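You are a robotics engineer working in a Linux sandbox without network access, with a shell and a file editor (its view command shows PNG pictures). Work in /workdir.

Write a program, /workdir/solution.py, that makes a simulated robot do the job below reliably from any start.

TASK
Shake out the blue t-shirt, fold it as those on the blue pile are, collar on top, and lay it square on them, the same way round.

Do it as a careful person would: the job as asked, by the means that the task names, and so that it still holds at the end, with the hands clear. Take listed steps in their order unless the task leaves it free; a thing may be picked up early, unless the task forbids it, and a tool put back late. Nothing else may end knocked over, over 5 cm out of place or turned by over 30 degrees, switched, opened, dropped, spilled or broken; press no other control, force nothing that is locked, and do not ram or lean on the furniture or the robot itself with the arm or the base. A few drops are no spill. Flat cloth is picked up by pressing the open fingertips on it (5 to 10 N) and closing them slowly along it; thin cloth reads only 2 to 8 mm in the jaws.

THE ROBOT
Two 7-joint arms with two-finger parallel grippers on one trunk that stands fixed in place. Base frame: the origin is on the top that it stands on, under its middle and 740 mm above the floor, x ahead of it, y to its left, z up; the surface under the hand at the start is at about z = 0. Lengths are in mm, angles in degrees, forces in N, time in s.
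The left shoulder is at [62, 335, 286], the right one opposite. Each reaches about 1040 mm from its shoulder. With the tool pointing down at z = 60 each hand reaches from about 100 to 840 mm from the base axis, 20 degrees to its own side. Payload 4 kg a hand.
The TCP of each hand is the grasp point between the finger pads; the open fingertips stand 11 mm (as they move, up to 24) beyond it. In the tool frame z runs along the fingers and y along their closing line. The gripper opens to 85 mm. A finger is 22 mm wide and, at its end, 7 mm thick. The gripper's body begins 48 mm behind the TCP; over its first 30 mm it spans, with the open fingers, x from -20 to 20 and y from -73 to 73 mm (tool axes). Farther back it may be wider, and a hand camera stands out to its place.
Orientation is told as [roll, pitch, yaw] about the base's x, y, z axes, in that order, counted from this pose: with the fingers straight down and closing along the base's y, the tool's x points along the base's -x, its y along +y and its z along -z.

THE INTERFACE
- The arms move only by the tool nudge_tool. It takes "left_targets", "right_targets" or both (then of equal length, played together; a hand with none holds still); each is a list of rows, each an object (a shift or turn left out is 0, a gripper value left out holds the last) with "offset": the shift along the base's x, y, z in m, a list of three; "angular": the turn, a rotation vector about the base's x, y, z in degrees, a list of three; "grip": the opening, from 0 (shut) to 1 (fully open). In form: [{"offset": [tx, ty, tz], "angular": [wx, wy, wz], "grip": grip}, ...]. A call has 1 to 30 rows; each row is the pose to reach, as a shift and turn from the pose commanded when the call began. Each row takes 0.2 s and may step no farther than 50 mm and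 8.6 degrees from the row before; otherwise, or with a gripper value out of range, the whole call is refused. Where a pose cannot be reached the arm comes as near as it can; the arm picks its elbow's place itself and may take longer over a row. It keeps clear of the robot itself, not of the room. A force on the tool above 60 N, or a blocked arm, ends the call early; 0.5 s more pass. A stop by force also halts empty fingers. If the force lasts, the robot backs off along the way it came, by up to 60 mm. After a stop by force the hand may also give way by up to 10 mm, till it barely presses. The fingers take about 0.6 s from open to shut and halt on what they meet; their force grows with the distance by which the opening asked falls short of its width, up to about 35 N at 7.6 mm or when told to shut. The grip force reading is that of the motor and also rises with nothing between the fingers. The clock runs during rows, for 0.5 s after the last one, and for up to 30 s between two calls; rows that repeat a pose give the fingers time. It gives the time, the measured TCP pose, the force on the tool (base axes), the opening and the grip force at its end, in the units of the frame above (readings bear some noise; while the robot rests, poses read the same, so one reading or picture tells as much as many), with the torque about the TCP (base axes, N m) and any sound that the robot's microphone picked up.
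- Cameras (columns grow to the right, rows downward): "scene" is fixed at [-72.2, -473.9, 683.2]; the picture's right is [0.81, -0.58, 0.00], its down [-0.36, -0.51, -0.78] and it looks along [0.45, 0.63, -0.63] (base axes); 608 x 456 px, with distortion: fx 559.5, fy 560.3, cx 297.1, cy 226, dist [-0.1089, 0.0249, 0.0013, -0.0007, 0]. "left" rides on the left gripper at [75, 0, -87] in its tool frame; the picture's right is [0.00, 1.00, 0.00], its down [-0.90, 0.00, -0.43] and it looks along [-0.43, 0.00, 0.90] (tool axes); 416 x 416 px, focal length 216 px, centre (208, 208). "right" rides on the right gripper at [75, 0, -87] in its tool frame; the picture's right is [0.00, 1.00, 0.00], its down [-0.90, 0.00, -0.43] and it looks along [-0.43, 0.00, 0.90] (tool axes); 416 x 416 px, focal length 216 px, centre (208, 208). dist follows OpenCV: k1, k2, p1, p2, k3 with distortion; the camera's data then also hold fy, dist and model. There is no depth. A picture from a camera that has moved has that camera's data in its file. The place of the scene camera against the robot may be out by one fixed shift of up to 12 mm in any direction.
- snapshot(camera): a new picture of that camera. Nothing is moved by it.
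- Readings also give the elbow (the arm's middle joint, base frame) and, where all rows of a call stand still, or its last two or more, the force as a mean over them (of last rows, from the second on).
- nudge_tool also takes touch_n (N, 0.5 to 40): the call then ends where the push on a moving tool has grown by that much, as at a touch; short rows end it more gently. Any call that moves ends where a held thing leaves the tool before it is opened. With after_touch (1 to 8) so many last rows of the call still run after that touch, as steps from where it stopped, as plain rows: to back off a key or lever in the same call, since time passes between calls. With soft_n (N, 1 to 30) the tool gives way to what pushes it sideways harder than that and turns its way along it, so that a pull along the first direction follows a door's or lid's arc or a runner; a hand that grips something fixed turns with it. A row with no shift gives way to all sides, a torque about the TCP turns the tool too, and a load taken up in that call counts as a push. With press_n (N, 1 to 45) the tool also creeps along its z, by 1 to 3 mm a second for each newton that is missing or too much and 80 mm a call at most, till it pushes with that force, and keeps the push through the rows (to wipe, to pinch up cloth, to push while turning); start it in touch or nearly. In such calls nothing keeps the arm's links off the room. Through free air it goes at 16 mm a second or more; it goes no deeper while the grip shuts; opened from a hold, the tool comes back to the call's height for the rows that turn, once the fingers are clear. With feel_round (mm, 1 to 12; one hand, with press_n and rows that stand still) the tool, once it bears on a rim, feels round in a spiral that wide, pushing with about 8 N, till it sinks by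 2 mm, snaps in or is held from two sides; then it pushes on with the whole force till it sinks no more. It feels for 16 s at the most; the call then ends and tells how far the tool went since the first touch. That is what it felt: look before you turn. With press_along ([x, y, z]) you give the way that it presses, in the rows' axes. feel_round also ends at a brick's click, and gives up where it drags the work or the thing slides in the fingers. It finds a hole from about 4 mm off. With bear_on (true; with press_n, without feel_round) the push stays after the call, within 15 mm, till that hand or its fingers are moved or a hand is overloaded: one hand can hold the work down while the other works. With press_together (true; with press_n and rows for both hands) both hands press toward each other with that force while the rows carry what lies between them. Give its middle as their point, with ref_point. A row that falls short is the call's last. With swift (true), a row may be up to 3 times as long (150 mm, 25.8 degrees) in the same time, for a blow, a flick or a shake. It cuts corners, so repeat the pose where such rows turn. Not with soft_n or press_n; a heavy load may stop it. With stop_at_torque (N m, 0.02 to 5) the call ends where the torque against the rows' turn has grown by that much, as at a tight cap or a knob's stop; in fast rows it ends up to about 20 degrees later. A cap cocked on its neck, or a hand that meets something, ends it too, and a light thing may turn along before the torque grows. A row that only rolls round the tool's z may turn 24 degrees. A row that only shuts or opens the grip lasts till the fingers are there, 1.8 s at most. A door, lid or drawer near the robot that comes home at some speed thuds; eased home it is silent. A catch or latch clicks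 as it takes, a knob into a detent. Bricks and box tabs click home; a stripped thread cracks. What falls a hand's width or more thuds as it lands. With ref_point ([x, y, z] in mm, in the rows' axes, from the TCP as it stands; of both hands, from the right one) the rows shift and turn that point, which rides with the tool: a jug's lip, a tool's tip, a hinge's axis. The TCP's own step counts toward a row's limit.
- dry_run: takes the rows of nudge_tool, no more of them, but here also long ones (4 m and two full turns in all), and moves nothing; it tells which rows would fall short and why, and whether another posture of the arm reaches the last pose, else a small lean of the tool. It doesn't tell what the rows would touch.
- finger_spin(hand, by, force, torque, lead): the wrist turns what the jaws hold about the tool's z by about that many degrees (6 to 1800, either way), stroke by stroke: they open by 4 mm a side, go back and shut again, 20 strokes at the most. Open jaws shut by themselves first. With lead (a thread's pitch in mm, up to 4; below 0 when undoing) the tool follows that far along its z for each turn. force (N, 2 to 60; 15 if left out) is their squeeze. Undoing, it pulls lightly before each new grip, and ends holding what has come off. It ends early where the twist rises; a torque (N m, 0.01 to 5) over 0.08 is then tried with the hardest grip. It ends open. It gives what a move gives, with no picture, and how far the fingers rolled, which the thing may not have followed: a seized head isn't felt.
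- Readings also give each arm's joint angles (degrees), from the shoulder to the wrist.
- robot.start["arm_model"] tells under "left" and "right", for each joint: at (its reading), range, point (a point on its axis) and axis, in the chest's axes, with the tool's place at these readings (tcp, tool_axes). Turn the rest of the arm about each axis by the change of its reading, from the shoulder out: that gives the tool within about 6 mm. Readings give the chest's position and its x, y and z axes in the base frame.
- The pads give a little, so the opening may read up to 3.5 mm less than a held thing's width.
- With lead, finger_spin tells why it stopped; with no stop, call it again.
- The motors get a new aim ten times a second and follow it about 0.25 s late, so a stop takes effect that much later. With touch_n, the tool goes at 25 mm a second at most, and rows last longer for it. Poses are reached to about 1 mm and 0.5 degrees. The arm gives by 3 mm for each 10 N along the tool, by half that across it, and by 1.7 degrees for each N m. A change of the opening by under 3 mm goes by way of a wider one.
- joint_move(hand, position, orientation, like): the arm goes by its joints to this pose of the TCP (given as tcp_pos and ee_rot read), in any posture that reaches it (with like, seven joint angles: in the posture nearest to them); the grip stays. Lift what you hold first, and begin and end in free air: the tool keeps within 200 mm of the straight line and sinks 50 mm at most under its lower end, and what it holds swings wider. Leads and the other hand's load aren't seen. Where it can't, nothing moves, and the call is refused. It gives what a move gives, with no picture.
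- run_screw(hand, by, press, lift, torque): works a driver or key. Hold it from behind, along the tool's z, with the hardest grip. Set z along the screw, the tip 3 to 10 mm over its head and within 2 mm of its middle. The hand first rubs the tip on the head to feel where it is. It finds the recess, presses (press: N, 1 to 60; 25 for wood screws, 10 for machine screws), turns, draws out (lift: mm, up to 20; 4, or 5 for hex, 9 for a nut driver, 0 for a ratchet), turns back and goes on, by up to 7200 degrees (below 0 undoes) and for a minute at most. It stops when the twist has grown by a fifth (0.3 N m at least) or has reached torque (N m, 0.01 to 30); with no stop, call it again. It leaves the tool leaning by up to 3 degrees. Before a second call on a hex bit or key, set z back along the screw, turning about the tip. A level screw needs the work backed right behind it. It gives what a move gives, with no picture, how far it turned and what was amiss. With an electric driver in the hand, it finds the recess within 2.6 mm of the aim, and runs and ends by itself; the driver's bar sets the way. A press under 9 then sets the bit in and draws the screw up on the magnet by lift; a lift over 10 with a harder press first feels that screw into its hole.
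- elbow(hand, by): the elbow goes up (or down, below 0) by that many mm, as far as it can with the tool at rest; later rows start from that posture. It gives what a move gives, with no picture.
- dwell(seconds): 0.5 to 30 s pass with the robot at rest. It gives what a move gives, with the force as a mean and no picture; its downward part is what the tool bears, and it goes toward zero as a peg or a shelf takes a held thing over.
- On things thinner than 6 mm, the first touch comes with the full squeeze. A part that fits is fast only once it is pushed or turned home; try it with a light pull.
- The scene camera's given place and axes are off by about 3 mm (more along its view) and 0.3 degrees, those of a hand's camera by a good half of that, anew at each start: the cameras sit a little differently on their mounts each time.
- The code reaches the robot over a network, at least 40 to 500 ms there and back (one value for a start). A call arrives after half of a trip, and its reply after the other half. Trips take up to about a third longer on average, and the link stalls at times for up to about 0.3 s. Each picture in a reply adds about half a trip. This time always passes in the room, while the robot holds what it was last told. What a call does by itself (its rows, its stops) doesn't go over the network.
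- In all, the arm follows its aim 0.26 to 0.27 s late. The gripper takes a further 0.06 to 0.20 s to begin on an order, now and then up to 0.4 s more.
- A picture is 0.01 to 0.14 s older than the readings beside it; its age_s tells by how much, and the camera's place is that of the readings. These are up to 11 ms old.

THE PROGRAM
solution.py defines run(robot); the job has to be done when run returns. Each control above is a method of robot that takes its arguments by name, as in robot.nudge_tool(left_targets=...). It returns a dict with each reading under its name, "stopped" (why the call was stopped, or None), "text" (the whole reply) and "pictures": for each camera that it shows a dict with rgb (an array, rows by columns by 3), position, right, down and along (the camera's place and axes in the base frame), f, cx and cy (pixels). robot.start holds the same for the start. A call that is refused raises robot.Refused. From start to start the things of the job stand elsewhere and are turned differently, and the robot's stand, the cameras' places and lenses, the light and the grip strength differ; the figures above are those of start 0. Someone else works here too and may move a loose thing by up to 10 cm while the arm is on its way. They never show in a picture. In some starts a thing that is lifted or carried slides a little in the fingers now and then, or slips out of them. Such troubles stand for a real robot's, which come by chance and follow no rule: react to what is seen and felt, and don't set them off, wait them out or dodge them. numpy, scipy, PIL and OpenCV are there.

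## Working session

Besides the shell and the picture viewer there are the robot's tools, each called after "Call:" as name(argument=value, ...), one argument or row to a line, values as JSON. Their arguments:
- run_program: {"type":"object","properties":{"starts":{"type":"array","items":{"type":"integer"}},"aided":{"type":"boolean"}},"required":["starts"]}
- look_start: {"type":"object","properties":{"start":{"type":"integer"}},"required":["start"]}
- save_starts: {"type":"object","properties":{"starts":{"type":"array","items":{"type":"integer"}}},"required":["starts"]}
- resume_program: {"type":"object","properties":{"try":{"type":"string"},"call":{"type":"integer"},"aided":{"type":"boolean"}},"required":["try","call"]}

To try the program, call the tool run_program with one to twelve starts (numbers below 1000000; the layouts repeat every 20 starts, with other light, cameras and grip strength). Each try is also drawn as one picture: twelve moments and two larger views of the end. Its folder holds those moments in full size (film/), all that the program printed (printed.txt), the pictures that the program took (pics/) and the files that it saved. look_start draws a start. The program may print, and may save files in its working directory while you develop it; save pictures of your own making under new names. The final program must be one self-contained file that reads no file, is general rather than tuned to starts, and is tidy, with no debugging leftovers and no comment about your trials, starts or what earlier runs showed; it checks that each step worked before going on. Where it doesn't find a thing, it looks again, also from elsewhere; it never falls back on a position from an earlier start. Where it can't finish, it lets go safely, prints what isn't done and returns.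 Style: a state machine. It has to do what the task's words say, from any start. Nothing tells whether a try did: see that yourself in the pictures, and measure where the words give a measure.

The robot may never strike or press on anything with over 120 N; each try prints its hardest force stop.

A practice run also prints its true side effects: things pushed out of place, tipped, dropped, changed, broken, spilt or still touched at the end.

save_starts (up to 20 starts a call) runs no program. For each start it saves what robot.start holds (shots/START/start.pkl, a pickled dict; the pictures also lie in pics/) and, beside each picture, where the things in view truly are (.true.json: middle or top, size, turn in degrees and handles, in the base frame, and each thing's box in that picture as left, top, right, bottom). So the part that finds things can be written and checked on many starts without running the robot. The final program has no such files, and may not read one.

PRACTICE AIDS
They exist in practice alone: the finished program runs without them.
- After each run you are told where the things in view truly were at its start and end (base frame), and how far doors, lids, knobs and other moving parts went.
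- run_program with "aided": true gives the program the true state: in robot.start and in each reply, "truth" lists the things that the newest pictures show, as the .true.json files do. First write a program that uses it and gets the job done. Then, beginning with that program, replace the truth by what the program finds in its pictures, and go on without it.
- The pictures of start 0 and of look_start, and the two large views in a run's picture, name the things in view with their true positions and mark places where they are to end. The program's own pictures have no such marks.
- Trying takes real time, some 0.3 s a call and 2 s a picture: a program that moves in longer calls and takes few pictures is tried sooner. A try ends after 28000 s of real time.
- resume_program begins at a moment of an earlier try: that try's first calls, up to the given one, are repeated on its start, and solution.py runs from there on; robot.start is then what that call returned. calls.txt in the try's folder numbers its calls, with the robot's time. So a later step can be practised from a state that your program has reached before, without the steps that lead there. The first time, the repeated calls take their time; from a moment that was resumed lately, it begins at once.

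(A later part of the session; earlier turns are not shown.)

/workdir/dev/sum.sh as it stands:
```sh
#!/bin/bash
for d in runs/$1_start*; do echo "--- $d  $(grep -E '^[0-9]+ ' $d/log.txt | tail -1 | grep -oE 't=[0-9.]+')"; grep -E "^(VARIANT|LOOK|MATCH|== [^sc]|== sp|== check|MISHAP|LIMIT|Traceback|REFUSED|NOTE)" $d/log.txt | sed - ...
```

```bash
cd /workdir && dev/sum.sh 010 | cut -c1-260; cat dev/big.py; cat dev/grid.py; cat dev/post.py; cat dev/col.py; cat dev/kin.py
```

```text
--- runs/010_start41  t=458.9
VARIANT 41 across Tue Dec 22 03:21:49 2026|→prepare
L1 c 5 a 21732.0|MATCH 81 29.4 [179. 247.] -86.4|→pick_up|→hang_and_drag|→take_tail
L2 c 12 a 50712.0|MISHAP in check_hold the right hand has no cloth|→recover|→hang_and_drag|→take_tail
L3 c 23 a 52140.0|→spread
L4 c 34 a 67492.0|MATCH 81 19.5 [667. -16.] 138.6|MATCH 35 5.0 [599.  63.] 176.2|→spread
L5 c 45 a 108904.0|MATCH 81 7.1 [195. 190.] -8.7|→lay_out hem 90
L6 c 56 a 111384.0|MATCH 81 6.8 [147. 115.] -3.6|→lay_out shoulders 90
L7 c 67 a 119040.0|MATCH 81 5.8 [154.  71.] -0.1|→lay_out hem 90
L8 c 78 a 108076.0|MATCH 81 8.2 [198.  54.] 5.5|→lay_out shoulders 90
L9 c 89 a 120616.0|MATCH 81 5.6 [155.  93.] 1.9|→lay_out hem 90
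L10 c 100 a 120324.0|MATCH 81 3.1 [144.  66.] 2.5|→fold_side
L11 c 111 a 92472.0|MATCH 76 3.5 [147.  58.] 3.6|→fold_side
L12 c 122 a 65984.0|MATCH 71 4.4 [146.  66.] 2.5|→fold_in_half|MISHAP in fold_in_half the left hand fell short by 29 mm|→recover
L13 c 139 a 31088.0|MATCH 81 28.2 [ 163. -130.] 56.7|→pick_up|→hang_and_drag|→take_tail
L14 c 146 a 34916.0|→hang_and_drag|→take_tail
L15 c 155 a 47388.0|→spread
L16 c 166 a 54996.0|MATCH 81 21.3 [658.  10.] 135.3|→spread|LIMIT|
--- runs/010_start42  t=459.9
VARIANT 42 along Tue Dec 22 03:22:45 2026|→prepare
L1 c 3 a 22580.0|MATCH 81 29.4 [311.  94.] -169.9|→pick_up|→hang_and_drag|→take_tail
L2 c 10 a 45860.0|→hang_and_drag|→take_tail
L3 c 19 a 38588.0|→spread
L4 c 30 a 82044.0|MATCH 81 16.7 [570. 339.] -119.3|MATCH 35 6.2 [571. 192.] 176.0|→pick_up|→hang_and_drag|→take_tail
L5 c 37 a 45772.0|→hang_and_drag|→take_tail
L6 c 46 a 30316.0|→spread
L7 c 57 a 57536.0|MATCH 81 20.1 [430. 273.] -64.3|MATCH 35 4.7 [574. 190.] 174.9|→spread
L8 c 68 a 97308.0|MATCH 81 10.4 [608. 122.] 173.4|MATCH 35 4.0 [442. 284.] -116.5|→pick_up|→hang_and_drag|→take_tail
L9 c 75 a 46832.0|→hang_and_drag|→take_tail
L10 c 84 a 46724.0|→spread
L11 c 95 a 71452.0|MATCH 81 18.3 [601. 306.] -116.3|MATCH 35 2.2 [430. 284.] -46.2|→lay_out shoulders 90
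L12 c 106 a 102536.0|MATCH 81 10.3 [163.   7.] 15.1|MATCH 35 4.7 [177.  80.] -11.1|→pick_up|→hang_and_drag|→take_tail
L13 c 113 a 43840.0|→hang_and_drag|→take_tail
L14 c 122 a 54040.0|→spread
L15 c 133 a 57544.0|MATCH 81 21.1 [592. 262.] -114.4|MATCH 35 6.4 [430. -36.] 80.3|→spread
L16 c 144 a 112324.0|MATCH 81 8.1 [671.  96.] 178.8|→lay_out hem 0
L17 c 158 a 121692.0|MATCH 81 3.6 [ 379. -106.] 92.0|→lay_out shoulders 90|LIMIT|
--- runs/010_start43  t=458.3
VARIANT 43 across Tue Dec 22 03:21:48 2026|→prepare
L1 c 5 a 17772.0|MATCH 81 30.9 [ 255. -172.] 131.9|→pick_up|→hang_and_drag|→take_tail
L2 c 12 a 33196.0|→hang_and_drag|→take_tail
L3 c 21 a 46816.0|→spread
L4 c 32 a 73500.0|MATCH 81 17.3 [595. 270.] -111.6|MATCH 35 3.2 [389. 185.] -39.9|→lay_out shoulders 90
L5 c 43 a 105184.0|MATCH 81 9.1 [128.  -6.] -0.5|MATCH 35 4.4 [ 309. -157.] 93.2|→pick_up|→hang_and_drag|→take_tail
L6 c 50 a 46856.0|→hang_and_drag|→take_tail
L7 c 61 a 48144.0|→spread
L8 c 72 a 81648.0|MATCH 81 16.0 [518. 286.] -103.4|MATCH 35 1.9 [362. 199.] -38.6|→lay_out shoulders 0
L9 c 83 a 113468.0|MATCH 81 8.0 [370. 225.] -90.0|→lay_out hem 90
L10 c 95 a 102336.0|MATCH 81 9.8 [193.   4.] 3.7|MATCH 35 3.9 [ 237. -121.] 34.9|→pick_up|→hang_and_drag|→take_tail
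L11 c 102 a 53472.0|→hang_and_drag|→take_tail
L12 c 111 a 50324.0|→spread
L13 c 122 a 75524.0|MATCH 81 16.4 [ 587. -135.] 114.3|MATCH 35 3.5 [398. -55.] 45.4|→lay_out shoulders 90
L14 c 133 a 112740.0|MATCH 81 8.4 [139.  41.] -1.7|→lay_out hem 0
L15 c 145 a 120212.0|MATCH 81 4.6 [ 374. -167.] 90.0|→lay_out shoulders 90|LIMIT|
--- runs/010_start44  t=459.4
VARIANT 44 along Tue Dec 22 03:22:42 2026|→prepare
L1 c 5 a 18456.0|MATCH 81 30.7 [330. -31.] 147.9|→pick_up|→hang_and_drag|→take_tail
L2 c 12 a 38392.0|→hang_and_drag|→take_tail
L3 c 21 a 41884.0|→spread
L4 c 32 a 23724.0|MATCH 81 28.0 [ 443. -218.] 57.9|→spread
L5 c 43 a 16976.0|MATCH 81 30.8 [735. 140.] -160.1|→pick_up|→hang_and_drag|→take_tail
L6 c 50 a 27568.0|→hang_and_drag|→take_tail
L7 c 59 a 38624.0|→hang_and_drag|→take_tail
L8 c 70 a 41292.0|→spread
L9 c 83 a 49716.0|MATCH 81 21.7 [305. 152.] -27.3|→spread|MISHAP in spread stopped in row 8 (left hand): the held thing left the tool;|→recover|→hang_and_drag|→take_tail
L10 c 95 a 35424.0|→spread|MISHAP in check_hold the left hand has no cloth|→recover|→hang_and_drag|→take_tail
L11 c 108 a 32460.0|→spread
L12 c 119 a 62528.0|MATCH 81 19.0 [ 464. -112.] 71.8|MATCH 35 3.8 [418. -85.] 58.6|→spread
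L13 c 131 a 74844.0|MATCH 81 16.5 [207. 101.] 0.1|MATCH 35 3.3 [555.  72.] 176.5|→spread
L14 c 144 a 55692.0|MATCH 81 19.9 [603. 259.] -116.0|MATCH 35 4.7 [576. 121.] -156.4|→pick_up|→hang_and_drag|→take_tail
L15 c 151 a 32724.0|→hang_and_drag|→take_tail
L16 c 160 a 45296.0|→spread|LIMIT|
--- runs/010_start47  t=383.7
VARIANT 47 across Tue Dec 22 03:21:49 2026|→prepare
L1 c 3 a 22220.0|MATCH 81 29.6 [136. 336.] -95.2|→pick_up|→hang_and_drag|→take_tail
L2 c 10 a 45008.0|→hang_and_drag|→take_tail
L3 c 19 a 42860.0|→spread
L4 c 30 a 68740.0|MATCH 81 15.7 [336. -75.] 69.6|MATCH 35 4.0 [487. 211.] -178.2|→spread
L5 c 41 a 83340.0|MATCH 81 13.6 [475. -91.] 108.3|MATCH 35 1.3 [333. -17.] 50.5|→lay_out shoulders 90
L6 c 52 a 121720.0|MATCH 81 4.3 [ 62. 101.] -2.4|→lay_out hem 90
L7 c 63 a 118276.0|MATCH 81 5.8 [ 91. 110.] -1.9|→lay_out shoulders 90
L8 c 74 a 127124.0|MATCH 81 4.3 [81. 95.] -1.6|→fold_side
L9 c 86 a 98292.0|MATCH 76 3.6 [83. 87.] -0.6|→fold_side|REFUSED joint_move it found no way there; nothing moved
L10 c 98 a 75536.0|MATCH 71 5.1 [81. 86.] -0.1|→fold_in_half|REFUSED joint_move it found no way there; nothing moved
L11 c 112 a 32480.0|→place|→check|REFUSED joint_move it found no way there; nothing moved
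L12 c 127 CHECK [([-28.0, 1.0], 2.0)] over 18 the shirt does not lie square on the pile|→take_back|→hang_and_drag|MISHAP in hang_and_drag the right hand fell short by 242 mm|→recover|→hang_and_drag|MISHAP in hang_and_drag the right hand fell short by 228 mm|→r
L13 c 149 a 14116.0|MATCH 81 31.1 [488. 140.] 174.2|→pick_up|→hang_and_drag|→take_tail
L14 c 156 a 44368.0|→hang_and_drag|MISHAP in hang_and_drag the right hand fell short by 293 mm|→recover|→hang_and_drag|MISHAP in hang_and_drag the right hand fell short by 150 mm|→recover|LIMIT|
--- runs/010_start49  t=459.8
VARIANT 49 across Tue Dec 22 03:23:47 2026|→prepare
L1 c 5 a 5624.0
L2 c 8 a 16828.0|MATCH 81 30.8 [ 72. 340.] -98.8|→pick_up|→hang_and_drag|→take_tail
L3 c 15 a 47744.0|→hang_and_drag|→take_tail
L4 c 24 a 47308.0|→spread
L5 c 35 a 58568.0|MATCH 81 21.3 [301. 284.] -45.8|MATCH 35 3.6 [309. 109.] -9.6|→spread
L6 c 46 a 105000.0|MATCH 81 9.5 [127. 145.] -3.2|MATCH 35 1.7 [130. 136.] 1.5|→lay_out shoulders 180
L7 c 58 a 109528.0|MATCH 81 10.6 [ 349. -104.] 91.7|MATCH 35 4.3 [329. -71.] 105.2|→pick_up|→hang_and_drag|→take_tail
L8 c 65 a 45832.0|→hang_and_drag|→take_tail
L9 c 74 a 38704.0|→spread
L10 c 85 a 94132.0|MATCH 81 10.6 [349. 345.] -93.5|MATCH 35 4.1 [491. 163.] -178.5|→spread
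L11 c 96 a 66184.0|MATCH 81 16.7 [578. 130.] 170.4|MATCH 35 4.2 [415. 322.] -99.0|→spread
L12 c 108 a 86196.0|MATCH 81 13.7 [376. -79.] 93.3|MATCH 35 3.7 [511.  67.] 174.3|→pick_up|→hang_and_drag|→take_tail
L13 c 115 a 33368.0|→hang_and_drag|→take_tail
L14 c 124 a 27872.0|→spread
L15 c 135 a 99704.0|MATCH 81 11.5 [334. 285.] -91.3|MATCH 35 4.5 [489. 169.] -178.5|→spread
L16 c 146 a 83904.0|MATCH 81 14.4 [162. 171.] -5.8|MATCH 35 4.2 [425. 312.] -107.7|→spread
L17 c 157 a 99700.0|MATCH 81 11.4 [359. 318.] -95.1|MATCH 35 4.4 [497.  57.] 179.1|→pick_up|→hang_and_drag|LIMIT|
import sys,pickle,cv2,numpy as np,os
# big.py out cols run_start:k ...   high-resolution top views of looks
def top(pics,z=3,res=0.8,x0=20,x1=640,y0=-330,y1=450):
    X,Y=np.meshgrid(np.arange(x1,x0,-res),np.arange(y1,y0,-res),indexing='ij')
    out=np.zeros(X.shape+(3,),np.uint8); near=np.full(X.shape,1e9)
    for p in pics:
        d=np.stack([X,Y,0*X+z],-1)-np.array(p['position'])
        a=d@np.array(p['along']); c=(d@np.array(p['right']))/a*p['f']+p['cx']-.5; r=(d@np.array(p['down']))/a*p['f']+p['cy']-.5
        im=cv2.remap(p['rgb'],c.astype('f4'),r.astype('f4'),cv2.INTER_CUBIC)
        dist=np.hypot(d[...,0],d[...,1])+1e3*((c<0)|(c>415)|(r<0)|(r>300))
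        out[dist<near]=im[dist<near]; near=np.minimum(near,dist)
    im=out[...,::-1].astype('f4'); g=215/max(60,np.percentile(im.max(2),80))
    im=np.clip(255*(im*g/255)**.7,0,255).astype('u1').copy()
    for x in range(100,x1,100):
        for y in range(-400,y1,100): cv2.drawMarker(im,(int((y1-y)/res),int((x1-x)/res)),(0,0,255) if y else (0,255,0),cv2.MARKER_CROSS,5)
    return im
if __name__=='__main__':
    out,cols=sys.argv[1],int(sys.argv[2]); ims=[]
    for a in sys.argv[3:]:
        d,k=a.split(':'); L=pickle.load(open(f'runs/{d}/look{k}.pkl','rb'))
        im=top(L["pictures"],z=58 if L["done"]=="placed" else 3,res=max(0.8,780*cols/1960),**(dict(y0=-560,y1=220) if L["done"]=="placed" else {})); cv2.putText(im,a,(4,16),0,.55,(0,0,255),1); ims.append(im)
    rows=[np.hstack(ims[i:i+cols]) for i in range(0,len(ims),cols)]; w=rows[0].shape[1]
    cv2.imwrite(out,np.vstack([np.pad(r,((0,0),(0,w-r.shape[1]),(0,0))) for r in rows]),[cv2.IMWRITE_JPEG_QUALITY,90])
import sys,cv2,numpy as np,glob,os,re
# usage: grid.py out run scale starts...
out,run,sc=sys.argv[1],sys.argv[2],float(sys.argv[3])
rows=[]
for s in sys.argv[4:]:
    d=sorted(glob.glob(f'runs/{run}_start{s}')+glob.glob(f'runs/{run}_start{s}_*'))[0]
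    fs=sorted(glob.glob(f'{d}/o*.png'),key=lambda f:int(re.findall(r'\d+',os.path.basename(f))[0]))
    ims=[]
    for f in fs:
        i=cv2.imread(f)[60:375,110:500]; i=cv2.resize(i,None,fx=sc,fy=sc,interpolation=cv2.INTER_AREA if sc<1 else cv2.INTER_CUBIC)
        cv2.putText(i,f'{s} {os.path.basename(f)[:-4]}',(3,i.shape[0]-5),0,.5,(0,0,255),1); ims.append(i)
    n=int(1980/ims[0].shape[1])
    for k in range(0,len(ims),n): rows.append(np.hstack(ims[k:k+n]))
w=max(r.shape[1] for r in rows)
cv2.imwrite(out,np.vstack([np.pad(r,((0,0),(0,w-r.shape[1]),(0,0))) for r in rows]),[cv2.IMWRITE_JPEG_QUALITY,90])
import re,glob,sys
exec(''.join(open(f'src/{f}.py').read() for f in ('p0_head','p1_motion')))
sys.path.insert(0,'dev'); import kin
print(kin.M['left']['range'])
def model(hand,p,r):
    R=Rotation.from_euler('xyz',r,degrees=True); up=R.apply([0,0,1]); wrist=np.array(p)+310*up
    sh=np.array([60.,SIDE[hand]*332,286]); span=length(wrist-sh); out=(wrist-sh)/span; u=unit([0,0,1]-out*out[2])
    al=(UPPER_ARM**2-FOREARM**2+span**2)/2/span; el=sh+out*al+u*np.sqrt(max(0,UPPER_ARM**2-al**2))
    f=unit(wrist-el); n=unit(np.cross([0,0,1],out)); z=-up
    return span,np.degrees(np.arcsin(np.cross(f,z)@n)) if f@z>0 else 95,np.degrees(np.arcsin(z@n)),wrist,length(wrist[:2]-sh[:2])
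for d in sorted(sum((glob.glob(f'runs/{r}_*') for r in sys.argv[1:]),[])):
    rows=[]
    for l in open(d+'/log.txt'):
        m=re.match(r'(\d+) \[(\w+)\] (\w+)',l)
        if not m: continue
        o={}
        for h,g in zip(HANDS,re.findall(r'[LR] ([-\d ]+) r ([-\d ]+) F [-\d ]+ o=[-\d.]+ q ((?:-?\d+ ?){7})',l)):
            o[h]=[np.array(x.split(),float) for x in g]
        rows.append((m.groups(),o))
    for h in HANDS:
        bad=False
        for i,(g,o) in enumerate(rows):
            q=o[h][2]; b=abs(q[4])>100 or abs(q[0])>85 or q[2]>30 or q[2]<-115
            if b and not bad and i>3:
                print(d[5:],h)
                for g2,o2 in rows[max(0,i-1):i+1]:
                    p,r,q=o2[h]; s,bi,bo,w,hd=model(h,p,r)
                    print('   ',*g2,p.astype(int),r.astype(int),'q',q.astype(int),f'span {s:.0f} in {bi:.0f} out {bo:.0f} wx {w[0]:.0f} hd {hd:.0f}')
            bad=b
import sys,glob,pickle,re
exec(''.join(open(f'src/{f}.py').read() for f in ('p0_head','p1_motion','p2_vision')))
ims=[]
for d in sorted(glob.glob('runs/006_*')+glob.glob('runs/009_*')+glob.glob('runs/010_*')):
    L=pickle.load(open(d+'/look4.pkl','rb')); o=d[5:]
    for p in L['pictures']:
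        rgb=p['rgb'][:300]; b=Plan.blueness(rgb); 
        t=np.median(b); cl=b[b>t+.2]; cl=cl[cl>np.percentile(cl,30)]
        m=b>(t+np.median(cl))/2; m=cv2.erode(m.astype('u1'),np.ones((5,5)))>0
        o+=f' | table {t:.2f} rgb {np.median(rgb.reshape(-1,3),0).astype(int)} cloth {np.percentile(b[m],[2,50]).round(2)}'
    print(o)
import pickle,numpy as np
from scipy.spatial.transform import Rotation as Rot
M=pickle.load(open('/workdir/shots/0/start.pkl','rb'))['arm_model']
HOME=np.diag([-1.,1,-1]); CH=np.array([0,0,285.8])
def rot(r=0,p=0,y=0): return Rot.from_euler('xyz',[r,p,y],degrees=True)
def rod(a,t):
    K=np.array([[0,-a[2],a[1]],[a[2],0,-a[0]],[-a[1],a[0],0]]); return np.eye(3)+np.sin(t)*K+(1-np.cos(t))*K@K
def fk(h,q):
    m=M[h]; R=np.eye(3); t=np.zeros(3); P=[];A=[]
    for i in range(7):
        p=R@m['point'][i]+t; a=R@m['axis'][i]; a/=np.linalg.norm(a); P.append(p+CH);A.append(a)
        D=rod(a,np.radians(q[i]-m['at'][i])); R=D@R; t=D@(t-p)+p
    return R@m['tcp']+t+CH, R@np.array(m['tool_axes']).T, np.array(P),np.array(A)
def ik(h,p,r,q0=None,it=80,pref=0.03):
    m=M[h]; q=np.array(m['at'] if q0 is None else q0,float); lo,hi=np.array(m['range']).T
    Rt=r.as_matrix()@HOME
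    for _ in range(it):
        x,R,P,A=fk(h,q)
        e=np.r_[(p-x)/300,Rot.from_matrix(Rt@R.T).as_rotvec()]
        J=np.vstack([np.cross(A,x-P).T/300,A.T])
        n=np.linalg.norm(e); e=e*min(1,.3/max(n,1e-9))
        w=np.ones(7)
        for k in range(3):
            Jw=J*w; Ji=Jw.T@np.linalg.inv(Jw@Jw.T+1e-4*np.eye(6))
            u=(q-(lo+hi)/2)/((hi-lo)/2)
            g=-pref*u**7*w
            dq=np.degrees(w*(Ji@e+(np.eye(7)-Ji@Jw)@g))
            b=((q+dq>hi)|(q+dq<lo))&(w>0)
            if not b.any(): break
            w[b]=0
        q=np.clip(q+dq,lo,hi)
        if n<2e-3 and _>15: break
    return q,n,P
def pointing(z,cam):
    """rotation with tool z along z and camera side toward cam"""
    z=np.array(z,float); z/=np.linalg.norm(z); x=np.array(cam,float); x-=z*(x@z); x/=np.linalg.norm(x)
    return Rot.from_matrix(np.c_[x,np.cross(z,x),z]@HOME)
def path(h,poses,q=None,n=6):
    q=np.array(M[h]['at'] if q is None else q); out=[]
    for p,r in poses:
        x,R,_,_=fk(h,q); r0=Rot.from_matrix(R@HOME); d=(r*r0.inv()).as_rotvec(); worst=0
        for k in range(1,n+1):
            q,e,P=ik(h,x+(np.array(p)-x)*k/n,Rot.from_rotvec(d*k/n)*r0,q,40); worst=max(worst,e)
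        out.append((q,worst,P))
    return out
```

View /workdir/start0/pics/000_scene.png

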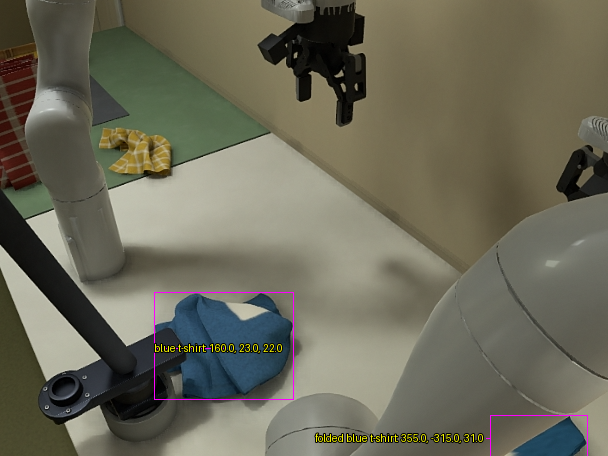

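```bash
cd /workdir && python dev/grid.py /tmp/a.jpg 010 0.84 41 42 && python dev/grid.py /tmp/b.jpg 010 0.84 43 47 && python dev/grid.py /tmp/c.jpg 010 0.84 44 49
```

```text
(no output)
```

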